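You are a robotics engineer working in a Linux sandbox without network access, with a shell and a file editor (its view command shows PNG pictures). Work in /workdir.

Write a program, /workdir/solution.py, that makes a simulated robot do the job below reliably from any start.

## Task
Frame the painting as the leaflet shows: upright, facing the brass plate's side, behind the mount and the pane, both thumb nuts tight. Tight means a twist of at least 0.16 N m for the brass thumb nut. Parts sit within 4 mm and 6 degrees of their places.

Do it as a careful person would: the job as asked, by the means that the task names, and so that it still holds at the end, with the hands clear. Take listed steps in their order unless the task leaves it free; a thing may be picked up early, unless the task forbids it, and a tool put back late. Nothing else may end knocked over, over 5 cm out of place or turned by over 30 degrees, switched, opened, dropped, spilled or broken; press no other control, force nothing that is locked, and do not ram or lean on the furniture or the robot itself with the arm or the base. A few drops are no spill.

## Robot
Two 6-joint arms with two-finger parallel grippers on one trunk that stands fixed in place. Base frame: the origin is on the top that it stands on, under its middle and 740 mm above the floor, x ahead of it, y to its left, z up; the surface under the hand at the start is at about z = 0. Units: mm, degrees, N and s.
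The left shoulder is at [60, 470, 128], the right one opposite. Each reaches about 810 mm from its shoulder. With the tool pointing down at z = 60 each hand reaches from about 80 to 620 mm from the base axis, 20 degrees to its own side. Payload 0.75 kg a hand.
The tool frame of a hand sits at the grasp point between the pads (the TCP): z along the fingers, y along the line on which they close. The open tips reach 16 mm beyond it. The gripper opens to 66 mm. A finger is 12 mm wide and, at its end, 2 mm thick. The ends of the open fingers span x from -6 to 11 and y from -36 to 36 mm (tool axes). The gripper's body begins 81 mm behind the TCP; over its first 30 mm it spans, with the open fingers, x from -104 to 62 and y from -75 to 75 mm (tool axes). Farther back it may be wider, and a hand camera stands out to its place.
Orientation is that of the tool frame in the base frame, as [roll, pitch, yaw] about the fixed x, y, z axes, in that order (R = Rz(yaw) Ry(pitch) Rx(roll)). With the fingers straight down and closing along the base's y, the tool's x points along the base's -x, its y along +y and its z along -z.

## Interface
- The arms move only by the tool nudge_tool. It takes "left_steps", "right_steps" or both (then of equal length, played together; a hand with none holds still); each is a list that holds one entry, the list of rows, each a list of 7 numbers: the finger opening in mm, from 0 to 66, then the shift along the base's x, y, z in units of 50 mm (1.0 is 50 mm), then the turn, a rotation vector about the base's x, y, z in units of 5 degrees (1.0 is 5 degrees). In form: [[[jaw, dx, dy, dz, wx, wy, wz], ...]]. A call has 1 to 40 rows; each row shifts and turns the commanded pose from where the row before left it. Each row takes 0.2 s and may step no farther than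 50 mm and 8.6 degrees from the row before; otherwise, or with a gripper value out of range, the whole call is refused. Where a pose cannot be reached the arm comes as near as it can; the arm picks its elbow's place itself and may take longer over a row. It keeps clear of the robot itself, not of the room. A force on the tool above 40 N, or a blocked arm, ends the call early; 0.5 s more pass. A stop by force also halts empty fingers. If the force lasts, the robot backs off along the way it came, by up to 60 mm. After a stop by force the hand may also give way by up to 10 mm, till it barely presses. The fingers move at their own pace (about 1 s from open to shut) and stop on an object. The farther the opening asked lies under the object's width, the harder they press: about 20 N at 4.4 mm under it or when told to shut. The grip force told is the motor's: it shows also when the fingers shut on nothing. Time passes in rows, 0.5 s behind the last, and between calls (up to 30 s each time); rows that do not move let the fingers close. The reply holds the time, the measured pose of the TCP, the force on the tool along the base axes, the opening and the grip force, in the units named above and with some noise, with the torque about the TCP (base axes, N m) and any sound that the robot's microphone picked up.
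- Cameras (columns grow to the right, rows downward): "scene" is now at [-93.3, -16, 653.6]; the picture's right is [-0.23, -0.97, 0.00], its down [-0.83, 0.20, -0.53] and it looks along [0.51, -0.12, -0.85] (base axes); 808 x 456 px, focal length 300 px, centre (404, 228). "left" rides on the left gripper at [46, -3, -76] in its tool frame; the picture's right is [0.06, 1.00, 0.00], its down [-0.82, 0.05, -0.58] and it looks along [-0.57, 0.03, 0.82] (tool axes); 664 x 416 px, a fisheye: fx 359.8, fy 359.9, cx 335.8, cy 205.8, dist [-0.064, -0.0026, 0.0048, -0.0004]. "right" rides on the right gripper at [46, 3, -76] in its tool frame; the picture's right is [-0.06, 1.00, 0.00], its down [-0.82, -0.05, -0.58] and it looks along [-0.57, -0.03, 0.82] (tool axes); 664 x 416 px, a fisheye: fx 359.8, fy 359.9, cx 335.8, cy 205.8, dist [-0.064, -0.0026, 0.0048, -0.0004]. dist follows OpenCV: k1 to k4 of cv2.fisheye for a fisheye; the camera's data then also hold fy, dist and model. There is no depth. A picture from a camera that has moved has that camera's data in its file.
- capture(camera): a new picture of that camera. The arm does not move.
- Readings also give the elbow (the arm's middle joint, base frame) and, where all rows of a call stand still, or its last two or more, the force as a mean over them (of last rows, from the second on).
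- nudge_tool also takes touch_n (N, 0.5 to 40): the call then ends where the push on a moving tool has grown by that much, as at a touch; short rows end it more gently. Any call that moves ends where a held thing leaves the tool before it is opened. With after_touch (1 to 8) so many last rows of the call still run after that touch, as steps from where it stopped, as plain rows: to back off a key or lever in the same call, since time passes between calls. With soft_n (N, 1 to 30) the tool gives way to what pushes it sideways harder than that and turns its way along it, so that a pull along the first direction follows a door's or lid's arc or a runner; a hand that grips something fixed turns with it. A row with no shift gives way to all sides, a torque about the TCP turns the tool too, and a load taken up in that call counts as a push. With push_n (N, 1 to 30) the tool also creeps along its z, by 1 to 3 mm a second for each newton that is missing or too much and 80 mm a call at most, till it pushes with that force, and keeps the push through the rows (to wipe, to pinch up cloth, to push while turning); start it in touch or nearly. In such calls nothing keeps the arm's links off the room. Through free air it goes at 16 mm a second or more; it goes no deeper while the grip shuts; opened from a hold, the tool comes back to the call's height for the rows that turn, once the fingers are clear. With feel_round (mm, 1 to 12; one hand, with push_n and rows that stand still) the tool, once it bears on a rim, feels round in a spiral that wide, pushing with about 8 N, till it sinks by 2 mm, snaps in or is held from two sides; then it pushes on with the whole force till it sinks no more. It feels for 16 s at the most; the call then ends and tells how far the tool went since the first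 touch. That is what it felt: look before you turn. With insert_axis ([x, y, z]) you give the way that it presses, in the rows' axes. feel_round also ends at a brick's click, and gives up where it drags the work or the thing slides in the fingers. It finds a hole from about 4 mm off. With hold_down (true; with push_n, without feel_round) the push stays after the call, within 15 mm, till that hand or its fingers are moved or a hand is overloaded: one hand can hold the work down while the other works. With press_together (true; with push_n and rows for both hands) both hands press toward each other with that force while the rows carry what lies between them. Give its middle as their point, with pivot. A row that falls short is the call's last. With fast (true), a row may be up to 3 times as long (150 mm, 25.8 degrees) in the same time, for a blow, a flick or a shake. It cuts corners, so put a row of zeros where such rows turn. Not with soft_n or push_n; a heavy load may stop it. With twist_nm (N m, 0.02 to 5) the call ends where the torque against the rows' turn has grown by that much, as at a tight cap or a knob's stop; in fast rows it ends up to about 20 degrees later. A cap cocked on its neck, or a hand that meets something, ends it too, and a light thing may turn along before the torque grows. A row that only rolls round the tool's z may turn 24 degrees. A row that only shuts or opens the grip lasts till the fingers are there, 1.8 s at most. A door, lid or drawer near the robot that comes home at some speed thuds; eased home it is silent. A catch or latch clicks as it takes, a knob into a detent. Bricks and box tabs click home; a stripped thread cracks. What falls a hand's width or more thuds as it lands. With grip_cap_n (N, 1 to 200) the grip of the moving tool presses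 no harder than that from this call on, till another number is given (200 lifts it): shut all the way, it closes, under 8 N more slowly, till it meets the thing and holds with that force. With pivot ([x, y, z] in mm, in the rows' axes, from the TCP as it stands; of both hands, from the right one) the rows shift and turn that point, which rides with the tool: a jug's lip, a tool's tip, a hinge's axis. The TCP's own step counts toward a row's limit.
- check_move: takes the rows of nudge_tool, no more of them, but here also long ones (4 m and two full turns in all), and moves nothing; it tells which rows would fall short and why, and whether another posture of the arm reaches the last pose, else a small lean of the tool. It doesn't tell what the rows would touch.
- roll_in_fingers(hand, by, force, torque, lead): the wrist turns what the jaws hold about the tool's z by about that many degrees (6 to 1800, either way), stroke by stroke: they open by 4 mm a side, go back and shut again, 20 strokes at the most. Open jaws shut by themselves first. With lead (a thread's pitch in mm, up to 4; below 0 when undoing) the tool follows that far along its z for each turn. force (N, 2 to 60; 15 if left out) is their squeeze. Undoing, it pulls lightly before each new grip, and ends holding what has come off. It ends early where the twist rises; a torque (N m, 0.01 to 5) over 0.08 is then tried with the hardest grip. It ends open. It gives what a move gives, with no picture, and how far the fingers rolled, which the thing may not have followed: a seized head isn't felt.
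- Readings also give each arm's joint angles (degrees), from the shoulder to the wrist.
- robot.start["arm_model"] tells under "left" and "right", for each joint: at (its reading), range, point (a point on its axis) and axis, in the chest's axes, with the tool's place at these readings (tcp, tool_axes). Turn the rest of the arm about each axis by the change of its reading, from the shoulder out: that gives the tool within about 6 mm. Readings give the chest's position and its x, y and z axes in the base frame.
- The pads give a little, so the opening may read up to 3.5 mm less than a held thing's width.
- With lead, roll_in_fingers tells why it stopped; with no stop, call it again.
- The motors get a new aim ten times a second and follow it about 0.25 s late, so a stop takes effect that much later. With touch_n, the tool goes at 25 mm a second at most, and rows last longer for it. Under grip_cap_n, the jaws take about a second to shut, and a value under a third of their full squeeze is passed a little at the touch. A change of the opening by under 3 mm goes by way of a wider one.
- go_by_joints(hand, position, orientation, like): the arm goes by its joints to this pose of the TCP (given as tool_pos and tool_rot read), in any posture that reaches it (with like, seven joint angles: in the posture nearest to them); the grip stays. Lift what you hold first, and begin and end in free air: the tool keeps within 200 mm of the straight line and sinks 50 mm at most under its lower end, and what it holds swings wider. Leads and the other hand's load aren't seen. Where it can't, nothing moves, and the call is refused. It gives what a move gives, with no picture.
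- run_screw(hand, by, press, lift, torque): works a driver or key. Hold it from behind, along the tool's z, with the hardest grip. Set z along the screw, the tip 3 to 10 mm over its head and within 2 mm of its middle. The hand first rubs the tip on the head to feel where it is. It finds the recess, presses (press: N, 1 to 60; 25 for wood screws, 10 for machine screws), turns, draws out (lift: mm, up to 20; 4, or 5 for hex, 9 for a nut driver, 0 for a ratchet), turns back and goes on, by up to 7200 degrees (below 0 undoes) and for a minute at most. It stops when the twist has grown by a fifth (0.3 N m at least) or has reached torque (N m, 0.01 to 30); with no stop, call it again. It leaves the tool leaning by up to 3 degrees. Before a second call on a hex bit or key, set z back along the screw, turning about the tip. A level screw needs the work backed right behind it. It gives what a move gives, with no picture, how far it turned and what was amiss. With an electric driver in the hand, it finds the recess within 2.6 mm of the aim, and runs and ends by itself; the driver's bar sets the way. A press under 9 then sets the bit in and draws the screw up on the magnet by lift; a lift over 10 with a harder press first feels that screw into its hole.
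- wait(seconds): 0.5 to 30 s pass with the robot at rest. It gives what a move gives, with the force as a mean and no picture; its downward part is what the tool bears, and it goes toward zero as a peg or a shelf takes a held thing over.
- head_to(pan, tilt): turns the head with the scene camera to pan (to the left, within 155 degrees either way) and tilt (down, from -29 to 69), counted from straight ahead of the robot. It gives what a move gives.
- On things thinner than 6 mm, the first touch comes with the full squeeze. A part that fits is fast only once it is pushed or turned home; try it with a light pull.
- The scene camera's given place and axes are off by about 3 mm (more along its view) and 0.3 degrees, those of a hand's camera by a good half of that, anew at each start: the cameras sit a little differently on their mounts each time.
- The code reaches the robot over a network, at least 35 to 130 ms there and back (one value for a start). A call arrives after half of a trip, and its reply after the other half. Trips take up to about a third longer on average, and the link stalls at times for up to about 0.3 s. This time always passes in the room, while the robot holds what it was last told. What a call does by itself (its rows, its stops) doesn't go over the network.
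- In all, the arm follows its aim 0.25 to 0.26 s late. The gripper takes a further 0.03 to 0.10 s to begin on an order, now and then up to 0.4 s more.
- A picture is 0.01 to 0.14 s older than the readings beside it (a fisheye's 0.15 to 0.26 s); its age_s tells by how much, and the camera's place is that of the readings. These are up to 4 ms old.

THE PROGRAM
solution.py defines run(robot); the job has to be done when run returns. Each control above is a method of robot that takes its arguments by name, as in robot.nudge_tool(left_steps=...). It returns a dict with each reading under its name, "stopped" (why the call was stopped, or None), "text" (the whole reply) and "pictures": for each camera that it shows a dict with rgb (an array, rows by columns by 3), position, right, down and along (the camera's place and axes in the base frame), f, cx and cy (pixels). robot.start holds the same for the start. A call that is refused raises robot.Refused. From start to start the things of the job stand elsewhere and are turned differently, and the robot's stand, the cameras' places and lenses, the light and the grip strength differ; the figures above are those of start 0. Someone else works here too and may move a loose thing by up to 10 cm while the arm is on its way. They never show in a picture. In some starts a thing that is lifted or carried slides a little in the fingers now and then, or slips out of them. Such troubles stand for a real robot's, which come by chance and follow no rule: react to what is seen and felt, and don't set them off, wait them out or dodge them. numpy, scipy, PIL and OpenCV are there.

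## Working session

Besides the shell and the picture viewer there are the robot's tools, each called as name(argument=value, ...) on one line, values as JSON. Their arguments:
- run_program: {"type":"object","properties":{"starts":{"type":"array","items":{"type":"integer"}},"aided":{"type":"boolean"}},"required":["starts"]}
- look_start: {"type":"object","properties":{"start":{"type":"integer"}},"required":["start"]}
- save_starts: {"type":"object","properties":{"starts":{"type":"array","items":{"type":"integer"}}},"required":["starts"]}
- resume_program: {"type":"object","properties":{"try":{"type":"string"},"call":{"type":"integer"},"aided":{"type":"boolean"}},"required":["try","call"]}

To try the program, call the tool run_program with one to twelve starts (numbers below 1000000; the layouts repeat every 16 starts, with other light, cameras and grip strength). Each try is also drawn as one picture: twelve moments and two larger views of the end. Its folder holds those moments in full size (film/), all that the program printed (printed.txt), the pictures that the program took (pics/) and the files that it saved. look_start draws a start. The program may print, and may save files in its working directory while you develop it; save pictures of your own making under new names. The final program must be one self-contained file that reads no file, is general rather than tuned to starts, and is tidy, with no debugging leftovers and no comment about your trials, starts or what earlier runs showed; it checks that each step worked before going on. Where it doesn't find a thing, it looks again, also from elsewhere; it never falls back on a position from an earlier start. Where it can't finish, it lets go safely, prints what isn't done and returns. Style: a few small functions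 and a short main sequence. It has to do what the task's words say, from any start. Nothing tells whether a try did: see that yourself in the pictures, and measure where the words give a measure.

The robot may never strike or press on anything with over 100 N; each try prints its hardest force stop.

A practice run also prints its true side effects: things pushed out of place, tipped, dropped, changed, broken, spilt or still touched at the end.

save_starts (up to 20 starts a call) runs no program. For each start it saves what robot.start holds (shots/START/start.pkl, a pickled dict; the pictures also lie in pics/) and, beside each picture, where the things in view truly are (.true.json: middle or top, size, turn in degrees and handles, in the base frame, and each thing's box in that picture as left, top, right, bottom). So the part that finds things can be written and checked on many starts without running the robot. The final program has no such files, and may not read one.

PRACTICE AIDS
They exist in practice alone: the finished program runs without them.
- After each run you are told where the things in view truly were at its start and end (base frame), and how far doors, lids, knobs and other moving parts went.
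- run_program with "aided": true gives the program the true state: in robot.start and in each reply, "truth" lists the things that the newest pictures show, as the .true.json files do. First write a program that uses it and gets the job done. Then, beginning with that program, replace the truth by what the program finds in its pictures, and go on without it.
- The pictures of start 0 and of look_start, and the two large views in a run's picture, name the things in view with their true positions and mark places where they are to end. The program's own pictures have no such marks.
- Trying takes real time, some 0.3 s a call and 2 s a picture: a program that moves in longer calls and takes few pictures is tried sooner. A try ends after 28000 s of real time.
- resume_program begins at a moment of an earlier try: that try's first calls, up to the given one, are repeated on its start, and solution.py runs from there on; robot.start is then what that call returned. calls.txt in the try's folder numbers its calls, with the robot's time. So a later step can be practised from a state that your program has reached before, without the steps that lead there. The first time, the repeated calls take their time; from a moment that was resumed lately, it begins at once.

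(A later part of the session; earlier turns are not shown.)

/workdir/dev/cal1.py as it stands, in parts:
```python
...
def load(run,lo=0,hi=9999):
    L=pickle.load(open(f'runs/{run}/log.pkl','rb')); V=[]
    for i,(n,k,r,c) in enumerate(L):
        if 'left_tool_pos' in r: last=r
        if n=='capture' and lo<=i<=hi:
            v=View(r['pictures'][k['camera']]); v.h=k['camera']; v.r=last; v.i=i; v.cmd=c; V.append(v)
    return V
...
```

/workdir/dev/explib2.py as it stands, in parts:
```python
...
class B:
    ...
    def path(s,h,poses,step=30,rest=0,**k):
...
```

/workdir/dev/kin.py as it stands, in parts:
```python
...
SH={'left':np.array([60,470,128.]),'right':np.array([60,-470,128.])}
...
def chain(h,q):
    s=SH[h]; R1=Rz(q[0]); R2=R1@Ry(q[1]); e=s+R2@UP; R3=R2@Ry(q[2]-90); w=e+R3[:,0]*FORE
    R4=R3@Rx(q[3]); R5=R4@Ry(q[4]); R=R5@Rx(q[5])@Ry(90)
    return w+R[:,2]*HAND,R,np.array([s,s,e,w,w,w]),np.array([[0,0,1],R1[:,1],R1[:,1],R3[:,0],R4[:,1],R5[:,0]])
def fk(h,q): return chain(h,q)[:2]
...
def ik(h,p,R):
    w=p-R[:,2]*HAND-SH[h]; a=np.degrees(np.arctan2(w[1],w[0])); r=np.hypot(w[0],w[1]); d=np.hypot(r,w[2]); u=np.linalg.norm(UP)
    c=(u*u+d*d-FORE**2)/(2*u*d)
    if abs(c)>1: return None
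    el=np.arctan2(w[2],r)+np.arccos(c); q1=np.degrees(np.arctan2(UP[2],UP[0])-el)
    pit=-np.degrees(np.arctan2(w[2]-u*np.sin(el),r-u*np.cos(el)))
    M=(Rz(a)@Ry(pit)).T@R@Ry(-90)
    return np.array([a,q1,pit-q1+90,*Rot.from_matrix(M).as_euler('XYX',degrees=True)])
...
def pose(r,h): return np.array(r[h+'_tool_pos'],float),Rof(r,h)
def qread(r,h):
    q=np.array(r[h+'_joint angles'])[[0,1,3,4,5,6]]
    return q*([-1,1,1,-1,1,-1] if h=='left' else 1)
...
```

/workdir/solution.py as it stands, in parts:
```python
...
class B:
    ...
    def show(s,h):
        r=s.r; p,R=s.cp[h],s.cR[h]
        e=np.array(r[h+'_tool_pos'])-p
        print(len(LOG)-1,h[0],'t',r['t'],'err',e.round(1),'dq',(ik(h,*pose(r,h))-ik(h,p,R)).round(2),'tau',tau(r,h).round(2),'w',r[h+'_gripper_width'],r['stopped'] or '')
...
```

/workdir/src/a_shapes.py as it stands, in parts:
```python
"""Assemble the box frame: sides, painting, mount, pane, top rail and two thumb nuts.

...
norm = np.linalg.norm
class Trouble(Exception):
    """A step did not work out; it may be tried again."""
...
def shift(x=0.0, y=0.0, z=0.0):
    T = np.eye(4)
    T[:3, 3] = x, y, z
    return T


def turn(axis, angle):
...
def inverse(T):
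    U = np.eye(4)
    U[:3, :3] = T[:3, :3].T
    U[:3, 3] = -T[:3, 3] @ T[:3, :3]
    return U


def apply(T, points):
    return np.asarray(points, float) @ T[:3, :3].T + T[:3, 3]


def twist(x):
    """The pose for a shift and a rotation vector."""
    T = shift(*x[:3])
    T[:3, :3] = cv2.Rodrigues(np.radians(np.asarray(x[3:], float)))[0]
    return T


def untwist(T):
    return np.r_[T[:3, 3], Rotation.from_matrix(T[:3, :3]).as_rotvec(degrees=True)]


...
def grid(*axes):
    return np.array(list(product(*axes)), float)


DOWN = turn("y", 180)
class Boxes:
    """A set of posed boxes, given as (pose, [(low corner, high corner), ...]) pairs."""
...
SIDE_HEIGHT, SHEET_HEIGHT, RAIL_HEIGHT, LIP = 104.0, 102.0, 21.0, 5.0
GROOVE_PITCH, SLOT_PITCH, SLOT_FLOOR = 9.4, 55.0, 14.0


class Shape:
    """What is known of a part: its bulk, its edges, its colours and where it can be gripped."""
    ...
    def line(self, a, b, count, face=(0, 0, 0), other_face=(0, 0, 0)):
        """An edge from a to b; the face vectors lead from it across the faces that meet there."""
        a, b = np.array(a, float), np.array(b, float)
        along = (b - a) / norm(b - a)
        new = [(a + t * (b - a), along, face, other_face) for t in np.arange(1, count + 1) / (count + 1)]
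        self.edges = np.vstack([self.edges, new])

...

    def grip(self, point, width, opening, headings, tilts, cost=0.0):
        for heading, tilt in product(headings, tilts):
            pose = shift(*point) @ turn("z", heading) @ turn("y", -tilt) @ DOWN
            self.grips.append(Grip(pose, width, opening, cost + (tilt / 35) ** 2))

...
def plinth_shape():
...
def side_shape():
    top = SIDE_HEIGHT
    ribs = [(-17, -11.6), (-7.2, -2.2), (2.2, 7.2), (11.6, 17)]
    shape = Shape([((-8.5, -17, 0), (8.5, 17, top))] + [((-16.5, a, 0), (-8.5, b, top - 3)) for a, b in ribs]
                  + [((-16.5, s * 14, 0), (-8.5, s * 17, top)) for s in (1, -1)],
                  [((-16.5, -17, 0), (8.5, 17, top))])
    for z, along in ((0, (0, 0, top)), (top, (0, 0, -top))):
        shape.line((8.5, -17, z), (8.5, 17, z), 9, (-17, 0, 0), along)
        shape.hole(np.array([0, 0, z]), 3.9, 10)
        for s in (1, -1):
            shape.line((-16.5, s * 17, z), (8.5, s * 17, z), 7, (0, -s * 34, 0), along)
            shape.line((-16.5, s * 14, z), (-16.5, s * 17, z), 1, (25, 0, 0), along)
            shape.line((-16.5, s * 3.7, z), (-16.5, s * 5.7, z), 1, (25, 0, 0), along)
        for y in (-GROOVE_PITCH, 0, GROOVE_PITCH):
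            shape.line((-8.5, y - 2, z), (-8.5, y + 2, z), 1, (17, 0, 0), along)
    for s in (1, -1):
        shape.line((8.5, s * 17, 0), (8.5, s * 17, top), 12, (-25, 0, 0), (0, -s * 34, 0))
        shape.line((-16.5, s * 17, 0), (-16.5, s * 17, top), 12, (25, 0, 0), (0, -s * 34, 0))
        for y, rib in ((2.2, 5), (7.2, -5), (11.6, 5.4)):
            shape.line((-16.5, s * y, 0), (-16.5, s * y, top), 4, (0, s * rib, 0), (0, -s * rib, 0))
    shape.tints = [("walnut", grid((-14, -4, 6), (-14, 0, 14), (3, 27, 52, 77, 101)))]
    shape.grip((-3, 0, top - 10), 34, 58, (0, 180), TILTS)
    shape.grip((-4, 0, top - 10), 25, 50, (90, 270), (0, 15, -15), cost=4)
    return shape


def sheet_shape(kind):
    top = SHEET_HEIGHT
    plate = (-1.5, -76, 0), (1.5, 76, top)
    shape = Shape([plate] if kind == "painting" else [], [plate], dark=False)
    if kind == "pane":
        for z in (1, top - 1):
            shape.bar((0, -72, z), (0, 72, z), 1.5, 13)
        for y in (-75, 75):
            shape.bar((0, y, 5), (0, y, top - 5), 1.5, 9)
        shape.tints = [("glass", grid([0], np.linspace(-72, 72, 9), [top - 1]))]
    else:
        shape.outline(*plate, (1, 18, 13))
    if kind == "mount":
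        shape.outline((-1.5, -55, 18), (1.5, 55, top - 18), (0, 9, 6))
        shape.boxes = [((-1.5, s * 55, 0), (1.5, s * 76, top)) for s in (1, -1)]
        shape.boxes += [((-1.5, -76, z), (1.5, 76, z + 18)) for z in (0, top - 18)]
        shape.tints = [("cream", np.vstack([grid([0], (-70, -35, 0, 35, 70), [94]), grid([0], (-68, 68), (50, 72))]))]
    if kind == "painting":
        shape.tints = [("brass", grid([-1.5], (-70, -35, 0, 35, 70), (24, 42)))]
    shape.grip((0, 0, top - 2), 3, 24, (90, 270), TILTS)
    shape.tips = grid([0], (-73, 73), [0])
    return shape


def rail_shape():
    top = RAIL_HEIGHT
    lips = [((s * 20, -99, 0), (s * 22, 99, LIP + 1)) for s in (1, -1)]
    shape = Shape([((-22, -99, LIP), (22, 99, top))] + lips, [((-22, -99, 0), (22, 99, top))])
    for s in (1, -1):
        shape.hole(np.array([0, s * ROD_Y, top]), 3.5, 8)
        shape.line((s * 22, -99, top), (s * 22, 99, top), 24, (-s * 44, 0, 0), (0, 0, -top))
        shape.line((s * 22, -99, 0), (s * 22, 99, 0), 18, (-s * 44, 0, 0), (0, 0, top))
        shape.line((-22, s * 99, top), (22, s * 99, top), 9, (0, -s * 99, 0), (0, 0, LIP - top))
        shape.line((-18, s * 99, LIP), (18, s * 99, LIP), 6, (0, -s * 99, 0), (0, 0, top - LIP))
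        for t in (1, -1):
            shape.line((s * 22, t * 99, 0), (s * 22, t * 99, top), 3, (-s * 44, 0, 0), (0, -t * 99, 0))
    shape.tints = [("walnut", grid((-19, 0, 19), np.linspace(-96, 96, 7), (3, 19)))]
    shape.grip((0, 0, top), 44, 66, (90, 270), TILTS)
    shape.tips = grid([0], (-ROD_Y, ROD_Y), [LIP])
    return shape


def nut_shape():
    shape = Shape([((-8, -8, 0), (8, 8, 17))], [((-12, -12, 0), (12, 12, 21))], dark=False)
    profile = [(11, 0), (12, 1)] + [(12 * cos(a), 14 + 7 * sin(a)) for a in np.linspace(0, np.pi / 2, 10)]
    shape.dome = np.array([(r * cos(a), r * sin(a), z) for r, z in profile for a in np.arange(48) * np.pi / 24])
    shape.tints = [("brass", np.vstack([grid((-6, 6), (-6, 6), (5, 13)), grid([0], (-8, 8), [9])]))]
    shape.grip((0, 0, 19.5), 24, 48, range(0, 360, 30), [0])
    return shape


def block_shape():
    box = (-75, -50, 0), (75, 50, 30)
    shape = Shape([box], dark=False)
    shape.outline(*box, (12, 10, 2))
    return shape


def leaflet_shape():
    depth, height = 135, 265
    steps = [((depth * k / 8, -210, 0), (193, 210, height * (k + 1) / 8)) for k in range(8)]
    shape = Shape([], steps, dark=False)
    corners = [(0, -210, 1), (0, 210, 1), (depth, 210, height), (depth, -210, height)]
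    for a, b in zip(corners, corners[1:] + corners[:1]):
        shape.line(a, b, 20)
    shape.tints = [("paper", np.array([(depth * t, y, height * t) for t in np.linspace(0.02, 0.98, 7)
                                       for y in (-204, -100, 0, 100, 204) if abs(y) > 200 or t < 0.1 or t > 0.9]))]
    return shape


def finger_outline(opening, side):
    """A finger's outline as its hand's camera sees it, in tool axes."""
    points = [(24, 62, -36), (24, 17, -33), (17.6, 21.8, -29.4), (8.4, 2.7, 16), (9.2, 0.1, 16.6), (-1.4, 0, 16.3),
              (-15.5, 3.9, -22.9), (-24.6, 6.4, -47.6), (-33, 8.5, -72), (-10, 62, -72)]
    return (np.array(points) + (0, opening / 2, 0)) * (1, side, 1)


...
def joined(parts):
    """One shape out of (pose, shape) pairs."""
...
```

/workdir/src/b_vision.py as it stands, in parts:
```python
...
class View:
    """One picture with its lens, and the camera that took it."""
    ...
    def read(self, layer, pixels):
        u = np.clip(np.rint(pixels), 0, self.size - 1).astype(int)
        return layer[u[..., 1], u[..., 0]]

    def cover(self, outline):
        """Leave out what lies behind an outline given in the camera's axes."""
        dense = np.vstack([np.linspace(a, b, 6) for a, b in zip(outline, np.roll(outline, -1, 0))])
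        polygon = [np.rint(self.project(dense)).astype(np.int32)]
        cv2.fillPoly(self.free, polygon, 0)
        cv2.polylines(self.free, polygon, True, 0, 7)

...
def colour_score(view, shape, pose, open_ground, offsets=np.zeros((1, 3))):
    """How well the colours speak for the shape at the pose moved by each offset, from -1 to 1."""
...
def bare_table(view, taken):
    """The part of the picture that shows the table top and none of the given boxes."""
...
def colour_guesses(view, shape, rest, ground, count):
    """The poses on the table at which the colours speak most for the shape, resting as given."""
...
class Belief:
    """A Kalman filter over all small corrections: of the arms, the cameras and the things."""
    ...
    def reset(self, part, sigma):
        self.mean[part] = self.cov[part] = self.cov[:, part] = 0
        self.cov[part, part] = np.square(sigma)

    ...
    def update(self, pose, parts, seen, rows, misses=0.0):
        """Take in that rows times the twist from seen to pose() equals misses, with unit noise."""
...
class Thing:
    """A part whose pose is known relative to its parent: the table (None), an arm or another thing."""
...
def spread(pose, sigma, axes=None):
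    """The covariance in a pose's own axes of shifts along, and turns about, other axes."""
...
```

```bash
cd /workdir && cat > dev/lag.py <<'E'
import sys,pickle; sys.path.insert(0,'dev')
from kin import *
np.set_printoptions(suppress=True,linewidth=200,precision=2)
rows=[]
for run in ('004_start3','003_start7'):
    L=pickle.load(open(f'runs/{run}/log.pkl','rb'))
    for n,k,r,c in L:
        if n!='nudge_tool': continue
        for h in ('left','right'):
            if h+'_steps' not in k or r['stopped']: continue
            st=[x for x in k[h+'_steps'][0] if any(x[1:])]
            if not st: continue
            p,R=c[h]; qc=ik(h,p,R); x=np.array(st[-1])
            qp=ik(h,p-x[1:4]*50,Rot.from_rotvec(-x[4:]*5,degrees=True).as_matrix()@R)
            q=ik(h,*pose(r,h))
            if qp is None or q is None: continue
            P=chain(h,q); rad=np.hypot(*(P[2][3]-SH[h])[:2])
            rows.append((run[:3]+h[0],rad,qc-qp,q-qc,q))
for j in range(6):
    for s in (1,-1):
        for tag in ('004l','004r','003r','003l'):
            X=np.array([(r[1],r[3][j]) for r in rows if r[2][j]*s>(1.5 if j==1 else .6) and r[0]==tag and abs(r[3]).max()<4])
            if len(X)<4: continue
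            A=np.c_[np.ones(len(X)),(X[:,0]-400)/100]; co=np.linalg.lstsq(A,X[:,1],rcond=None)[0]
            print(j,s,tag,len(X),co,'sd %.2f'%np.std(X[:,1]-A@co),'r',X[:,0].min().round(),X[:,0].max().round())
E
python3 dev/lag.py; python3 - <<'E'
import pickle,numpy as np,sys
sys.path.insert(0,'/workdir/dev')
from kin import *
for s in range(16):
    r=pickle.load(open(f'/workdir/shots/{s}/start.pkl','rb'))
    print(s,r['left_tool_pos'],r['right_tool_pos'],r['chest position'],[np.round(fk(h,qread(r,h))[0]-r[h+'_tool_pos'],1).tolist() for h in ('left','right')],r['head pan, tilt'])
print(r.keys()); print({k:v for k,v in r['pictures']['left'].items() if k!='rgb'})
E
```

```text
0 1 004l 13 [0.34 0.02] sd 0.20 r 246.0 490.0
0 1 004r 24 [-0.45 -0.05] sd 0.39 r 254.0 493.0
0 1 003l 10 [-2.79  5.36] sd 0.11 r 451.0 455.0
0 -1 004l 10 [ 0.59 -0.18] sd 0.18 r 316.0 514.0
0 -1 004r 20 [-0.37  0.13] sd 0.36 r 247.0 518.0
1 1 004l 11 [0.11 0.95] sd 0.38 r 316.0 514.0
1 1 004r 18 [0.01 0.8 ] sd 0.57 r 254.0 518.0
1 -1 004l 8 [2.24 0.88] sd 0.19 r 249.0 423.0
1 -1 004r 8 [2.82 1.37] sd 0.53 r 252.0 458.0
2 1 004l 11 [-1.99 -0.49] sd 0.37 r 249.0 495.0
2 1 004r 19 [-1.89 -0.79] sd 0.82 r 252.0 478.0
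2 1 003l 10 [ 23.48 -44.83] sd 0.20 r 451.0 455.0
2 -1 004l 13 [-1.24 -0.55] sd 0.72 r 246.0 514.0
2 -1 004r 24 [-0.89 -0.72] sd 0.86 r 247.0 518.0
3 1 004l 9 [-0.78 -0.01] sd 0.37 r 246.0 484.0
3 1 004r 16 [0.52 0.25] sd 0.81 r 308.0 518.0
3 1 003l 10 [-0.23 -0.79] sd 0.10 r 451.0 455.0
3 -1 004l 9 [-0.4  -0.33] sd 0.60 r 306.0 514.0
3 -1 004r 14 [0.77 0.08] sd 0.69 r 247.0 493.0
4 1 004l 13 [1.31 0.14] sd 0.70 r 246.0 514.0
4 1 004r 23 [1.11 0.17] sd 0.89 r 247.0 518.0
4 1 003l 11 [-1.72  2.79] sd 0.24 r 442.0 455.0
4 -1 004l 10 [2.03 0.01] sd 0.61 r 288.0 495.0
4 -1 004r 17 [2.01 0.37] sd 0.93 r 254.0 478.0
5 1 004l 14 [-0.13  0.24] sd 0.41 r 249.0 490.0
5 1 004r 25 [-0.44  0.19] sd 0.53 r 247.0 484.0
5 1 003l 11 [-1.93  3.77] sd 0.13 r 442.0 455.0
5 -1 004l 13 [ 0.58 -0.3 ] sd 0.44 r 246.0 514.0
5 -1 004r 21 [0.08 0.21] sd 0.62 r 252.0 518.0
0 [357.9, 216.9, 221.8] [352.2, -41.2, 222.2] [0.2, -0.0, 128.2] [[-0.2, 0.2, -0.1], [0.2, -0.2, -0.6]] [-13.5, 58.3]
1 [346.8, 320.8, 301.3] [346.5, -74.0, 220.3] [-0.0, -0.0, 127.9] [[-0.2, -0.2, -0.0], [0.0, -0.2, -0.1]] [-2.2, 50.9]
2 [338.6, 104.5, 243.6] [326.8, -136.1, 241.2] [-0.2, -0.1, 127.9] [[0.3, 0.1, -0.3], [0.2, 0.0, -0.1]] [-6.4, 56.4]
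3 [368.6, 198.4, 221.1] [326.2, -137.2, 221.0] [-0.0, 0.2, 127.9] [[0.3, -0.2, 0.5], [-0.1, -0.1, 0.3]] [0.9, 62.5]
4 [315.6, 274.9, 309.2] [289.9, -10.4, 219.5] [-0.0, -0.0, 128.0] [[-0.1, -0.3, -0.3], [0.2, -0.1, 0.1]] [12.8, 56.8]
5 [366.7, 406.3, 272.3] [289.2, -23.5, 219.5] [0.2, 0.2, 128.1] [[0.0, 0.2, -0.6], [-0.2, -0.2, 0.5]] [-2.4, 57.1]
6 [304.0, 288.1, 335.6] [289.6, -13.4, 220.1] [0.0, -0.1, 127.9] [[-0.0, 0.0, 0.2], [-0.3, 0.1, -0.4]] [7.8, 55.6]
7 [266.4, 376.7, 304.6] [395.4, -470.7, 204.2] [-0.0, -0.1, 128.1] [[-0.1, 0.1, -0.2], [-0.1, 0.0, 0.2]] [-0.9, 52.5]
8 [318.8, 154.5, 221.1] [278.1, -81.0, 258.8] [0.0, -0.1, 128.1] [[0.1, 0.3, 0.1], [0.1, -0.1, -0.4]] [-1.3, 62.3]
9 [320.6, 151.2, 221.1] [315.6, -160.2, 221.3] [-0.1, 0.1, 128.1] [[0.2, 0.1, -0.4], [0.2, -0.0, -0.3]] [0.9, 58.2]
10 [329.0, 259.0, 277.7] [289.9, -9.8, 219.1] [0.0, -0.0, 128.0] [[-0.2, -0.1, 0.2], [0.5, -0.0, 0.1]] [6.0, 54.5]
11 [349.5, 57.6, 219.5] [392.2, -243.7, 221.5] [0.0, 0.1, 128.1] [[0.5, -0.2, 0.2], [-0.1, -0.2, 0.1]] [-14.1, 68.8]
12 [292.7, 199.5, 281.6] [278.4, -81.3, 259.1] [0.0, -0.0, 128.0] [[-0.2, -0.3, -0.2], [-0.2, 0.1, -0.4]] [-1.4, 62.4]
13 [362.8, 288.0, 265.9] [336.7, -109.6, 221.0] [0.0, -0.0, 128.0] [[-0.2, -0.2, -0.2], [-0.3, -0.2, -0.1]] [-7.0, 59.8]
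14 [403.2, 277.5, 222.0] [338.7, -101.6, 220.8] [0.0, 0.1, 127.9] [[-0.2, -0.4, -0.1], [0.1, -0.5, -0.0]] [14.9, 60.9]
15 [331.2, 125.8, 220.4] [309.9, -170.6, 272.1] [-0.1, 0.1, 128.0] [[-0.4, 0.1, 0.0], [-0.4, 0.0, -0.0]] [-6.2, 63.8]
dict_keys(['stopped', 'text', 't', 'left_tool_pos', 'left_tool_rot', 'left_force', 'left_ft_torque', 'left_gripper_width', 'left_gripper_force', 'left_joint angles', 'left_elbow', 'right_tool_pos', 'right_tool_rot', 'right_force', 'right_ft_torque', 'right_gripper_width', 'right_gripper_force', 'right_joint angles', 'right_elbow', 'chest position', 'chest axes', 'head pan, tilt', 'pictures', 'arm_model'])
{'position': array([286.1, 122.4, 296.9]), 'right': array([-0.058 ,  0.9983,  0.0107]), 'down': array([0.8209, 0.0416, 0.5695]), 'along': array([ 0.5681,  0.0418, -0.8219]), 'f': 359.8, 'cx': 335.8, 'cy': 205.8, 'fy': 359.9, 'dist': array([-0.064 , -0.0026,  0.0048, -0.0004]), 'model': 'fisheye', 'age_s': 0.25}
```

```bash
cd /workdir && df -h . | tail -1; ls runs/004_start3/pics | head -5; du -sh runs/004_start3/pics; head -c 900 runs/004_start3/calls.txt; python3 - <<'E'
import re
s=open('src/a_shapes.py').read()
s=s.replace('''    def grip(self, point, width, opening, headings, tilts, cost=0.0):
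        for heading, tilt in product(headings, tilts):
            pose = shift(*point) @ turn("z", heading) @ turn("y", -tilt) @ DOWN
''','''    def grip(self, point, width, opening, headings, tilts, cost=0.0, pad=PAD):
        for heading, tilt in product(headings, tilts):
            pose = shift(*point) @ turn("z", heading) @ turn("y", -tilt) @ DOWN @ shift(*-pad)
''')
s=s.replace('''GROOVE_PITCH, SLOT_PITCH, SLOT_FLOOR = 9.4, 55.0, 14.0
''','''GROOVE_PITCH, SLOT_PITCH, SLOT_FLOOR = 9.4, 55.0, 14.0
PAD = np.array([3.5, 0, 9])  # the middle of the finger pads, in tool axes
''')
s=s.replace("shape.grip((-3, 0, top - 10), 34, 58","shape.grip((-3, 0, top - 19), 34, 58").replace("shape.grip((-4, 0, top - 10), 25","shape.grip((-4, 0, top - 19), 25")
s=s.replace("shape.grip((0, 0, top - 2), 3, 24","shape.grip((0, 0, top - 10), 3, 24").replace("shape.grip((0, 0, top), 44, 66","shape.grip((0, 0, 12.5), 44, 66")
s=s.replace("shape.grip((0, 0, 19.5), 24, 48, range(0, 360, 30), [0])","shape.grip((0, 0, 10.5), 24, 48, range(0, 360, 30), [0], pad=PAD * (0, 0, 1))")
s=s.replace('''    steps = [((depth * k / 8, -210, 0), (193, 210, height * (k + 1) / 8)) for k in range(8)]
    shape = Shape([], steps, dark=False)
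''','''    steps = [((depth * k / 8, -210, 0), (193, 210, height * (k + 1) / 8)) for k in range(8)]
    shape = Shape([], steps, dark=False)
    shape.skin = np.array([(depth * t, y, height * t) for t, y in grid(np.linspace(0, 1, 11), range(-210, 211, 30))])
''')
open('src/a_shapes.py','w').write(s)
E
cat > src/c_robot.py <<'E'
# ---------------------------------------------------------------- the robot

UPPER_ARM, FOREARM, HAND = np.array([59.55, 0, 300]), 300.0, 199.75
JOINT_LOW, JOINT_HIGH = np.array([-150, -95, 19, -110, 15, -167]), np.array([150, 64, 168, 110, 120, 167])
ARM_FOOT = [((-110, -105, -128), (105, 105, -108)), ((-70, -70, -108), (70, 70, 30))]
TRUNK = [((-55, -55, 0), (55, 55, 15)), ((-40, -40, 15), (40, 40, 520))]


def links(q):
    """The poses of the upper arm, the forearm and the tool, seen from the shoulder."""
    upper = turn("z", q[0]) @ turn("y", q[1])
    fore = upper @ shift(*UPPER_ARM) @ turn("y", q[2] - 90)
    wrist = fore @ shift(FOREARM) @ turn("x", q[3]) @ turn("y", q[4]) @ turn("x", q[5])
    return upper, fore, wrist @ turn("y", 90) @ shift(z=HAND)


def joints_for(tool):
    """The joint angles for a tool pose seen from the shoulder; beyond its reach the arm is straight."""
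    x, y, z = apply(tool, (0, 0, -HAND))
    out, length = hypot(x, y), norm(UPPER_ARM)
    span = hypot(out, z)
    rise = atan2(z, out) + acos(np.clip((length ** 2 + span ** 2 - FOREARM ** 2) / (2 * length * span), -1, 1))
    waist, shoulder = degrees(atan2(y, x)), degrees(atan2(UPPER_ARM[2], UPPER_ARM[0]) - rise)
    pitch = -degrees(atan2(z - length * sin(rise), out - length * cos(rise)))
    W = turn("y", -pitch) @ turn("z", -waist) @ tool @ turn("y", -90)
    wrist = atan2(W[1, 0], -W[2, 0]), acos(np.clip(W[0, 0], -1, 1)), atan2(W[0, 1], W[0, 2])
    return np.array([waist, shoulder, pitch - shoulder + 90, *np.degrees(wrist)])


def leeway(q):
    """How far the joints are from their limits."""
    return min((q - JOINT_LOW).min(), (JOINT_HIGH - q).min())


def hand_boxes(opening):
    finger = [(-4, 11, 0, 7, 6, 16.5), (-10, 14, 0, 13, -8, 6), (-15, 17, 2, 19, -22, -8),
              (-25, 22, 3, 42, -50, -22), (-35, 15, 5, 42, -81, -50)]
    boxes = [((x0, s * (opening / 2 + y0), z0), (x1, s * (opening / 2 + y1), z1))
             for x0, x1, y0, y1, z0, z1 in finger for s in (1, -1)]
    return boxes + [((-40, -75, -115), (25, 75, -81)), ((-104, -25, -135), (-35, 25, -81)),
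                    ((33, -13, -100), (62, 13, -70)), ((-35, -35, -230), (35, 35, -115))]


class Link:
    """The robot and its latest readings."""

    def __init__(self, robot):
        self.robot, self.reading = robot, robot.start

    def call(self, control, **arguments):
        try:
            reply = getattr(self.robot, control)(**arguments)
        except self.robot.Refused as refusal:
            raise Trouble(f"{control} was refused: {refusal}") from refusal
        if "left_tool_pos" in reply:
            self.reading = reply
        return reply

    def picture(self, camera):
        return self.call("capture", camera=camera)["pictures"][camera]


class Head:
    """The scene camera."""

    def __init__(self, link, belief):
        self.link, self.belief = link, belief
        self.part = belief.add([3, 3, 6, 0.3, 0.3, 0.3])
        self.given = np.eye(4)

    def eye(self):
        return self.given @ twist(self.belief.mean[self.part])

    def eye_parts(self):
        return self.part

    def view(self):
        picture = self.link.picture("scene")
        self.given[:3] = np.transpose([picture[key] for key in ("right", "down", "along", "position")])
        return View(picture, self)


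class Arm:
    """An arm with its hand camera. Poses are true ones: the readings with their errors taken out."""

    def __init__(self, name, link, belief):
        self.name, self.link, self.belief = name, link, belief
        self.side = 1 if name == "left" else -1
        self.shoulder = shift(60, 470 * self.side, 128)
        self.camera = (shift(46.5, -2.75 * self.side, -76) @ turn("z", -90 - 3.45 * self.side)
                       @ turn("x", 35.1) @ turn("z", 180))
        self.offsets = belief.add([2, 1, 1, 4, 2, 4])
        self.sag = belief.add([0.4, 0.4])
        self.play = belief.add(np.zeros(6))
        self.foot = belief.add([3, 3, 3, 0.5, 0.5, 0.5])
        self.mount = belief.add([1.2, 1.2, 2.5, 0.3, 0.3, 0.3])
        belief.update(self.pose, self.parts(), self.pose(), np.eye(6)[:3] / 8)
        self.command, self.jaw, self.in_step = self.joints(), self.opening(), False
        # how far each joint rests from its command after turning forward (first row) and backward
        self.lag = np.array([[-0.16, 0.2, 0.08, -0.1, -0.1, -0.14], [0.09, 2.1, 0.6, 0.12, 0.15, 0.1]])

    def opening(self):
        return self.link.reading[self.name + "_gripper_width"]

    def joints(self):
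        roll, pitch, yaw = self.link.reading[self.name + "_tool_rot"]
        place = self.link.reading[self.name + "_tool_pos"] - self.shoulder[:3, 3]
        return joints_for(shift(*place) @ turn("z", yaw) @ turn("y", pitch) @ turn("x", roll))

    @staticmethod
    def load(q):
        """The weight on the shoulder and on the elbow, as shares of their usual ones."""
        forearm = sin(radians(q[1] + q[2]))
        return np.array([0.95 * sin(radians(q[1] + 11)) + 0.68 * forearm, forearm])

    def errors(self, q):
        mean = self.belief.mean
        return mean[self.offsets] + mean[self.play] + np.r_[0, mean[self.sag] * self.load(q), 0, 0, 0]

    def root(self):
        return self.shoulder @ twist(self.belief.mean[self.foot])

    def frames(self, q=None):
        q = self.joints() if q is None else q
        return self.root() @ np.array(links(q + self.errors(q)))

    def pose(self, q=None):
        return self.frames(q)[2]

    def parts(self):
        return np.r_[self.offsets, self.sag, self.play, self.foot]

    def eye(self):
        return self.pose() @ self.lens()

    def lens(self):
        return self.camera @ twist(self.belief.mean[self.mount])

    def eye_parts(self):
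        return np.r_[self.parts(), self.mount]

    def solve(self, pose):
        """The joint readings at which the tool has the pose."""
        q = joints_for(inverse(self.root()) @ pose)
        return q - self.errors(q - self.errors(q))

    def bulk(self, q=None, opening=None):
        upper, fore, tool = self.frames(q)
        return [(upper, [((-35, -40, 30), (35, 40, 330)), ((0, -40, 265), (90, 40, 335))]),
                (fore, [((0, -35, -30), (FOREARM, 35, 30))]),
                (tool, hand_boxes(self.opening() if opening is None else opening))]

    def view(self):
        view = View(self.link.picture(self.name), self)
        for side in (1, -1):
            view.cover(apply(inverse(self.lens()), finger_outline(self.opening(), side)))
        return view

    def viewpoint(self, target, distance, tilt, roll, swing=0):
        """A tool pose from which the hand's camera sees the target between the fingers."""
        x, y, _ = target - self.shoulder[:3, 3]
        attitude = turn("z", degrees(atan2(y, x)) + swing) @ turn("y", -tilt) @ DOWN @ turn("z", roll)
        return shift(*target) @ attitude @ shift(*-self.camera[:3, 3] - distance * turn("y", -25)[:3, 2])

    def lag_scale(self, q):
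        return np.r_[1, max(self.load(q)[0], 0.3), 1, 1, 1, 1]

    def rows_to(self, command, stride):
        """Rows that carry the command on along a straight line in joint space."""
        rough = [links(q)[2] for q in np.linspace(self.command, command, 9)]
        steps = np.array([untwist(inverse(a) @ b) for a, b in zip(rough, rough[1:])])
        count = 1 + int(8 * max(norm(steps[:, :3], axis=1).max() / stride, norm(steps[:, 3:], axis=1).max() / 7.5))
        poses = [links(q)[2] for q in np.linspace(self.command, command, count + 1)]
        self.command = command
        return [np.r_[self.jaw, (b - a)[:3, 3] / 50, untwist(b @ inverse(a))[3:] / 5].tolist()
                for a, b in zip(poses, poses[1:])]

    def send(self, rows):
        rows = rows + [[float(self.jaw), 0, 0, 0, 0, 0, 0]] * 2
        for first in range(0, len(rows), 40):
            stopped = self.link.call("nudge_tool", **{self.name + "_steps": [rows[first:first + 40]]})["stopped"]
            if stopped:
                self.lose_step()
                raise Trouble(f"the {self.name} arm was stopped: {stopped}")

    def lose_step(self):
        """The robot has changed the command by itself: go on from the readings."""
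        q = self.joints()
        self.command, self.in_step = q - self.lag.mean(0) * self.lag_scale(q), False

    def regain_step(self):
        """In free air, tell the robot the command outright."""
        if not self.in_step:
            tool = self.shoulder @ links(self.command)[2]
            self.link.call("go_by_joints", hand=self.name, position=tool[:3, 3].tolist(),
                           orientation=Rotation.from_matrix(tool[:3, :3]).as_euler("xyz", degrees=True).tolist())
            self.in_step = True

    def drive(self, way, stride=30, free=True):
        """Go through the joint angles, leading each joint by the lag that its friction causes."""
        rows, last, backward = [], self.joints(), np.full(6, -1)
        for q in way:
            moving = abs(q - last) > 0.02
            backward, last = np.where(moving, q < last, backward), np.where(moving, q, last)
            lead = self.lag[backward, range(6)] * self.lag_scale(q)
            rows += self.rows_to(np.where(moving, q - lead, self.command), stride)
        self.belief.reset(self.play, np.full(6, 0.05))
        self.send(rows)
        q = self.joints()
        for k in np.flatnonzero((backward >= 0) & free):
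            self.lag[backward[k], k] += 0.7 * np.clip((q - last)[k] / self.lag_scale(q)[k], -1, 1)

    def glide(self, pose, stride=6, free=True):
        """Go to the pose along a straight line."""
        start = self.pose()
        step = untwist(inverse(start) @ pose)
        count = 1 + int(max(norm(step[:3]) / stride, norm(step[3:]) / 5))
        way = [self.solve(start @ twist(step * k / count)) for k in range(1, count + 1)]
        if min(map(leeway, way)) < -4.5 or abs(way[-1] - self.joints()).max() > 120:
            raise Trouble(f"the {self.name} arm does not reach")
        self.drive(way, 3 * stride, free)

    def correction(self, pose, points):
        """The move of as few joints as will do to bring points of the tool to their places at the pose."""
        def misses(q):
            tool = self.pose(q)
            gaps = (apply(tool, points) - apply(pose, points)) * (1, 1, 0.45) / np.sqrt(len(points))
            return np.r_[gaps.ravel(), 0.6 * untwist(inverse(pose) @ tool)[3:]]

        q = self.joints()
        miss = misses(q)
        slope = np.transpose([misses(q + 0.1 * unit) - miss for unit in np.eye(6)]) / 0.1
        options = []
        for used in grid(*[(0, 1)] * 6)[1:]:
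            move = used * np.linalg.lstsq(slope * used, -miss, rcond=None)[0]
            options.append((hypot(norm(miss + slope @ move), 0.12 * norm(slope * used)), move))
        return norm(miss), q + min(options, key=lambda option: option[0])[1]

    def settle(self, pose, points, tolerance=0.7):
        for _ in range(8):
            miss, q = self.correction(pose, points)
            if miss < tolerance:
                return
            self.drive([q], 10)

    def set_jaw(self, opening):
        self.jaw = opening
        self.send([[float(opening), 0, 0, 0, 0, 0, 0]])


E
```

```text
/dev/vda        252G  1.6G   80G   2% /
000_left.json
000_left.png
000_right.json
000_right.png
000_scene.json
31M	runs/004_start3/pics
1 2.6 s nudge_tool
2 4.8 s nudge_tool
3 6.0 s head_to
4 6.1 s capture
5 7.4 s head_to
6 7.5 s capture
7 8.9 s head_to
8 9.2 s capture
9 10.5 s head_to
10 10.6 s capture
11 11.9 s head_to
12 12.0 s capture
13 15.1 s nudge_tool
14 15.2 s capture
15 17.4 s nudge_tool
16 17.5 s capture
17 19.1 s nudge_tool
18 19.2 s capture
19 21.7 s nudge_tool
20 21.8 s capture
21 21.9 s capture
22 24.9 s nudge_tool
23 25.0 s capture
24 27.4 s nudge_tool
25 27.5 s capture
26 29.5 s nudge_tool
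27 29.6 s capture
28 31.4 s nudge_tool
29 31.5 s capture
30 31.6 s capture
31 33.6 s nudge_tool
32 33.7 s capture
33 36.3 s nudge_tool
34 36.4 s capture
35 37.9 s nudge_tool
36 38.0 s capture
37 39.6 s nudge_tool
38 39.7 s capture
39 39.8 s capture
40 41.6 s nudge_tool
41 41.7 s capture
42 45.3 s nudge_tool
43 45.4 s capture
44 47.6 s nudge_tool
45 47.7 s capture
46 49.5 s nudge_tool
47 49.6 s capture
48 49.7 s capture
```

```bash
cd /workdir && cat > src/d_world.py <<'E'
# ---------------------------------------------------------------- the workplace

ON_TABLE = (20, 20, 0.3, 0.1, 0.1, 15)  # what is known of a thing just found: sigmas of its shift and turn
NUDGED = (1.0, 1.0, 0, 0, 0, 0.5)
GOOD_FIT = 0.4


class World:
    """The robot and the things, and all ways to look at them."""

    def __init__(self, robot):
        self.link, self.belief = Link(robot), Belief()
        self.head = Head(self.link, self.belief)
        self.arms = [Arm(name, self.link, self.belief) for name in ("left", "right")]
        self.things = []
        self.plinth = self.add("plinth", plinth_shape())
        self.leaflet = self.add("leaflet", leaflet_shape())
        self.block = self.add("block", block_shape())
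        self.sheets = [self.add(kind, sheet_shape(kind)) for kind in ("painting", "mount", "pane")]
        self.rail = self.add("top rail", rail_shape())
        self.sides = [self.add("side", side_shape()) for _ in range(2)]
        self.nuts = [self.add("thumb nut", nut_shape()) for _ in range(2)]

    def add(self, name, shape):
        self.things.append(Thing(name, shape, self.belief))
        return self.things[-1]

    def known(self, without=()):
        return [thing for thing in self.things if thing.known and thing not in without]

    def body(self, without=None):
        """The robot's own boxes."""
        fixed = [(np.eye(4), TRUNK)] + [(arm.shoulder, ARM_FOOT) for arm in self.arms]
        return fixed + [group for arm in self.arms if arm is not without for group in arm.bulk()]

    def screens(self, view, without):
        return Boxes([(thing.pose(), thing.shape.boxes) for thing in self.known(without)] + self.body(view.camera))

    def fit(self, view, thing):
        """Fit the thing in the view, as near to where it is believed as the belief demands."""
        pose, parts = self.in_view(view, thing)
        doubt = self.belief.doubt(pose, parts) + np.diag(np.square([0.3, 0.3, 0.3, 0.15, 0.15, 0.15]))
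        return Fit(view, thing.shape, pose(), doubt, self.screens(view, [thing])).solve()

    @staticmethod
    def in_view(view, thing):
        return lambda: inverse(view.camera.eye()) @ thing.pose(), np.r_[view.camera.eye_parts(), thing.parts()]

    def accept(self, view, thing, fit):
        self.belief.update(*self.in_view(view, thing), fit.pose, fit.rows, fit.misses)

    def observe(self, view, things):
        """Correct the belief by the things as the view shows them; tell which of them it does show."""
        seen = []
        for thing in things:
            fit = thing.known and self.fit(view, thing)
            if fit and fit.quality > GOOD_FIT:
                self.accept(view, thing, fit)
                seen.append(thing)
        return seen

    def search(self, view, thing):
        """Look for the thing all over the table."""
        riders = [other for other in self.things if other.parent is thing]
        shape = thing.shape
        if thing is self.block:
            shape = joined([(np.eye(4), shape)] + [(rider.place, rider.shape) for rider in riders])
        taken = [(other.pose(), other.shape.hull) for other in self.known([thing] + riders)]
        ground = bare_table(view, Boxes(taken + self.body(view.camera)))
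        if thing is self.leaflet:
            ground = view.free
        screens, back = self.screens(view, [thing] + riders), inverse(view.camera.eye())
        best, best_score = None, 0.6
        for guess in colour_guesses(view, shape, np.eye(4), ground, 14):
            doubt = spread(guess, (5, 5, 0.5, 0.1, 0.1, 6))
            doubt += self.belief.doubt(lambda: inverse(view.camera.eye()) @ guess, view.camera.eye_parts())
            fit = Fit(view, shape, back @ guess, doubt, screens).solve(400)
            score = fit.quality + 0.5 * colour_score(view, shape, view.camera.eye() @ fit.pose, ground)[0]
            if fit.quality > 0.25 and score > best_score:
                best, best_score = fit, score
        if best:
            thing.put(level(view.camera.eye() @ best.pose), ON_TABLE)
            self.accept(view, thing, best)
        return best

    def survey(self):
        view = self.head.view()
        for sheet, slot in zip(self.sheets, (-1, 1, 0)):
            sheet.parent, sheet.place = self.block, shift(slot * SLOT_PITCH, 0, SLOT_FLOOR)
            self.belief.reset(sheet.part, (0.6, 2, 0.3, 0.2, 1.5, 0.5))
        for thing in [self.plinth, self.leaflet, self.block, self.rail] + self.sides + self.nuts:
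            self.search(view, thing)


def level(pose):
    """The pose set upright on the table."""
    return shift(*pose[:2, 3]) @ turn("z", degrees(atan2(pose[1, 0], pose[0, 0])))


def tucked(arm, waist):
    return arm.shoulder @ turn("z", waist) @ shift(200, 0, 175) @ DOWN


def clear_view(world):
    """Draw both arms up and out of the scene camera's sight."""
    for arm in world.arms:
        arm.regain_step()
        q = arm.joints()
        lifted = q - (0, 8, 0, 0, -8, 0)
        arm.jaw = 66
        arm.drive([lifted, arm.solve(tucked(arm, q[0])), arm.solve(tucked(arm, 5 * arm.side))])
    world.link.call("head_to", pan=0, tilt=55)


E
cat > dev/harness.py <<'E'

# ======== DEV HARNESS
import pickle as _pk, traceback as _tb, time as _time
_LOG = []; _W = []; _N = [0]
np.set_printoptions(suppress=True, linewidth=220, precision=2)
def _label(w, x):
    if x is None: return None
    return x.name if isinstance(x, Arm) else w.things.index(x)
def _state(w):
    return dict(mean=w.belief.mean.copy(), cov=w.belief.cov.copy(), given=w.head.given.copy(),
                reading={k: v for k, v in w.link.reading.items() if k not in ('pictures', 'arm_model')},
                things=[(None if t.place is None else t.place.copy(), _label(w, t.parent)) for t in w.things],
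                arms=[(a.command.copy(), a.jaw, a.in_step, a.lag.copy()) for a in w.arms])
def _restore(w, s):
    w.belief.mean, w.belief.cov, w.head.given = s['mean'].copy(), s['cov'].copy(), s['given'].copy()
    for t, (p, par) in zip(w.things, s['things']):
        t.place = p; t.parent = None if par is None else w.things[par] if isinstance(par, int) else w.arms[par == 'right']
    for a, x in zip(w.arms, s['arms']): a.command, a.jaw, a.in_step, a.lag = x
_TXT = []
def note(*a):
    _TXT.append('%d ' % _N[0] + ' '.join(('%.2f' % x if isinstance(x, float) else str(x)) for x in a))
def _pp(T):
    return '[%.1f %.1f %.1f | %.1f %.1f %.1f]' % (*T[:3, 3], *Rotation.from_matrix(T[:3, :3]).as_euler('xyz', degrees=True))
def _wrap(cls, name, after=None, before=None):
    old = getattr(cls, name) if cls else globals().get(name)
    if old is None: return
    def new(*a, **k):
        if before: before(*a, **k)
        r = old(*a, **k)
        if after: after(r, *a, **k)
        return r
    if cls: setattr(cls, name, new)
    else: globals()[name] = new
def _after_call(r, link, control, **k):
    _N[0] += 1
    slim = {a: b for a, b in r.items() if a != 'pictures'}
    slim['pictures'] = {c: {a: b for a, b in p.items() if a != 'rgb'} for c, p in (r.get('pictures') or {}).items()}
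    _LOG.append((_N[0], control, k, slim, _state(_W[0]) if control != 'nudge_tool' else [(a.command.copy(), a.joints()) for a in _W[0].arms]))
    if control == 'capture': note('capture', k['camera'])
    elif control == 'nudge_tool':
        a = _W[0].arms['right_steps' in k]
        note('  move', a.name[0], len(k[a.name + '_steps'][0]), 't', r['t'], _pp(a.pose()), 'lag', a.joints() - a.command, 'w', a.opening(), 'F', r[a.name + '_force'],
             r['stopped'] or '', *[l for l in r['text'].split('\n') if any(x in l.lower() for x in ('sound', 'reach', 'heard', 'thud', 'click', 'crack', 'left the'))])
    else: note(control, k, r['stopped'], r['text'][:400].split('\nt:')[0] if control not in ('head_to', 'go_by_joints') else '')
def _after_fit(f, w, view, thing):
    if f.count: note('    fit', thing.name, w.things.index(thing), 'q', float(f.quality), 'n', f.count, 'sh', float(f.share), 'd', untwist(inverse(f.guess) @ f.pose).round(1))
def _short(x):
    if isinstance(x, Thing): return '%s%d' % (x.name, _W[0].things.index(x)) + (_pp(x.pose()) if x.known else '')
    if isinstance(x, Arm): return x.name
    if isinstance(x, Grip): return 'grip' + _pp(x.pose)
    if isinstance(x, np.ndarray) and x.shape == (4, 4): return _pp(x)
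    if isinstance(x, Fit): return 'q%.2f' % x.quality
    if isinstance(x, (tuple, list)): return '(' + ' '.join(map(_short, x)) + ')'
    if isinstance(x, (float, np.floating)): return '%.2f' % x
    if isinstance(x, (int, bool, str, np.bool_)) or x is None: return str(x)
    return ''
def _trace(cls, name):
    _wrap(cls, name, lambda r, *a, **k: note('<', name, _short(r), *[_short(x) for x in a if isinstance(x, Thing)]), lambda *a, **k: note('>', name, *map(_short, a)))
def _install():
    _wrap(World, '__init__', before=lambda w, r: _W.insert(0, w))
    _wrap(Link, 'call', _after_call)
    _wrap(World, 'fit', _after_fit)
    _trace(World, 'search')
    for n in _TRACED: _trace(None, n)
    Trouble.__init__ = lambda s, m: (Exception.__init__(s, m), note('TROUBLE', m))[0]
_TRACED = 'calibrate plan pick inspect insert put_down let_go tighten fit_part line_up screw_on check seated press_home recover find'.split()
_run = run
def run(robot):
    _install(); t0 = _time.process_time()
    try: _run(robot)
    except Exception: note(_tb.format_exc()); print(_tb.format_exc()[-700:])
    finally:
        if _W:
            for t in _W[0].things: note('END', _short(t))
            _LOG.append((_N[0] + 1, 'end', {}, {}, _state(_W[0])))
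        print('calls', _N[0], 'cpu %.0f' % (_time.process_time() - t0), 'troubles', sum('TROUBLE' in x for x in _TXT))
        _pk.dump(_LOG, open('log.pkl', 'wb')); open('trace.txt', 'w').write('\n'.join(_TXT) + '\n')
E
cat > dev/build.sh <<'E'
#!/bin/bash
# build.sh [extra.py ...]  -> solution.py with harness ; build.sh final -> clean
cd /workdir
if [ "$1" = final ]; then cat src/*.py > solution.py; else cat src/*.py "$@" dev/harness.py > solution.py; fi
cat src/*.py > /tmp/prog.py; grep -q '^def run' /tmp/prog.py || echo 'def run(robot): pass' >> /tmp/prog.py; cat dev/harness.py >> /tmp/prog.py
python3 -c "import ast;ast.parse(open('/workdir/solution.py').read())" && wc -l solution.py
E
chmod +x dev/build.sh
cat > dev/x_park.py <<'E'
def run(robot):
    world = World(robot)
    clear_view(world)
    world.head.view()
E
dev/build.sh dev/x_park.py; cd /tmp && python3 - <<'E'
import pickle,sys
from prog import *
class R: pass
r=R(); r.start=pickle.load(open('/workdir/shots/0/start.pkl','rb'))
w=World(r)
for a in w.arms:
    print(a.joints(), r.start[a.name+'_joint angles'], a.pose()[:3,3], a.eye()[:3], r.start['pictures'][a.name]['along'], a.solve(tucked(a,5)), np.sqrt(np.diag(w.belief.cov)[a.offsets]), a.load(a.joints()), a.load(a.solve(tucked(a,5))))
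    print(np.array(a.rows_to(a.solve(tucked(a,5)),30))[[0,-1]])
E
```

```text
1114 solution.py
[-40.41   6.49  83.09   0.12  91.05 -40.41] [40.4, 6.5, 0.0, 83.1, -0.1, 91.1, 40.4] [357.9 216.9 221.8] [[ -0.06   0.82   0.57 311.93]
 [  1.     0.04   0.04 213.49]
 [  0.01   0.57  -0.82 298.1 ]] [ 0.57  0.04 -0.82] [  5.   -28.06 102.2   -0.   105.86   0.  ] [1.55 0.84 0.87 3.05 1.61 4.  ] [0.97 1.  ] [0.38 0.96]
[[66.    0.08  0.53  0.2  -0.01 -0.    0.08]
 [66.   -0.32  0.23  0.04 -0.   -0.01  0.08]]
[ 55.74  39.59  30.8   -0.03 109.84  55.63] [55.7, 39.6, 0.0, 30.9, 0.0, 109.8, 55.6] [352.2 -41.2 222.2] [[  0.06   0.82   0.57 305.83]
 [  1.    -0.05  -0.04 -38.27]
 [ -0.     0.57  -0.82 298.27]] [ 0.57 -0.04 -0.82] [  5.   -28.06 102.2   -0.   105.86   0.  ] [1.34 0.79 0.93 3.37 1.58 4.  ] [1.37 0.94] [0.38 0.96]
[[66.    0.25 -0.47  0.27  0.    0.    0.05]
 [66.   -0.34 -0.23 -0.12  0.   -0.    0.05]]
```

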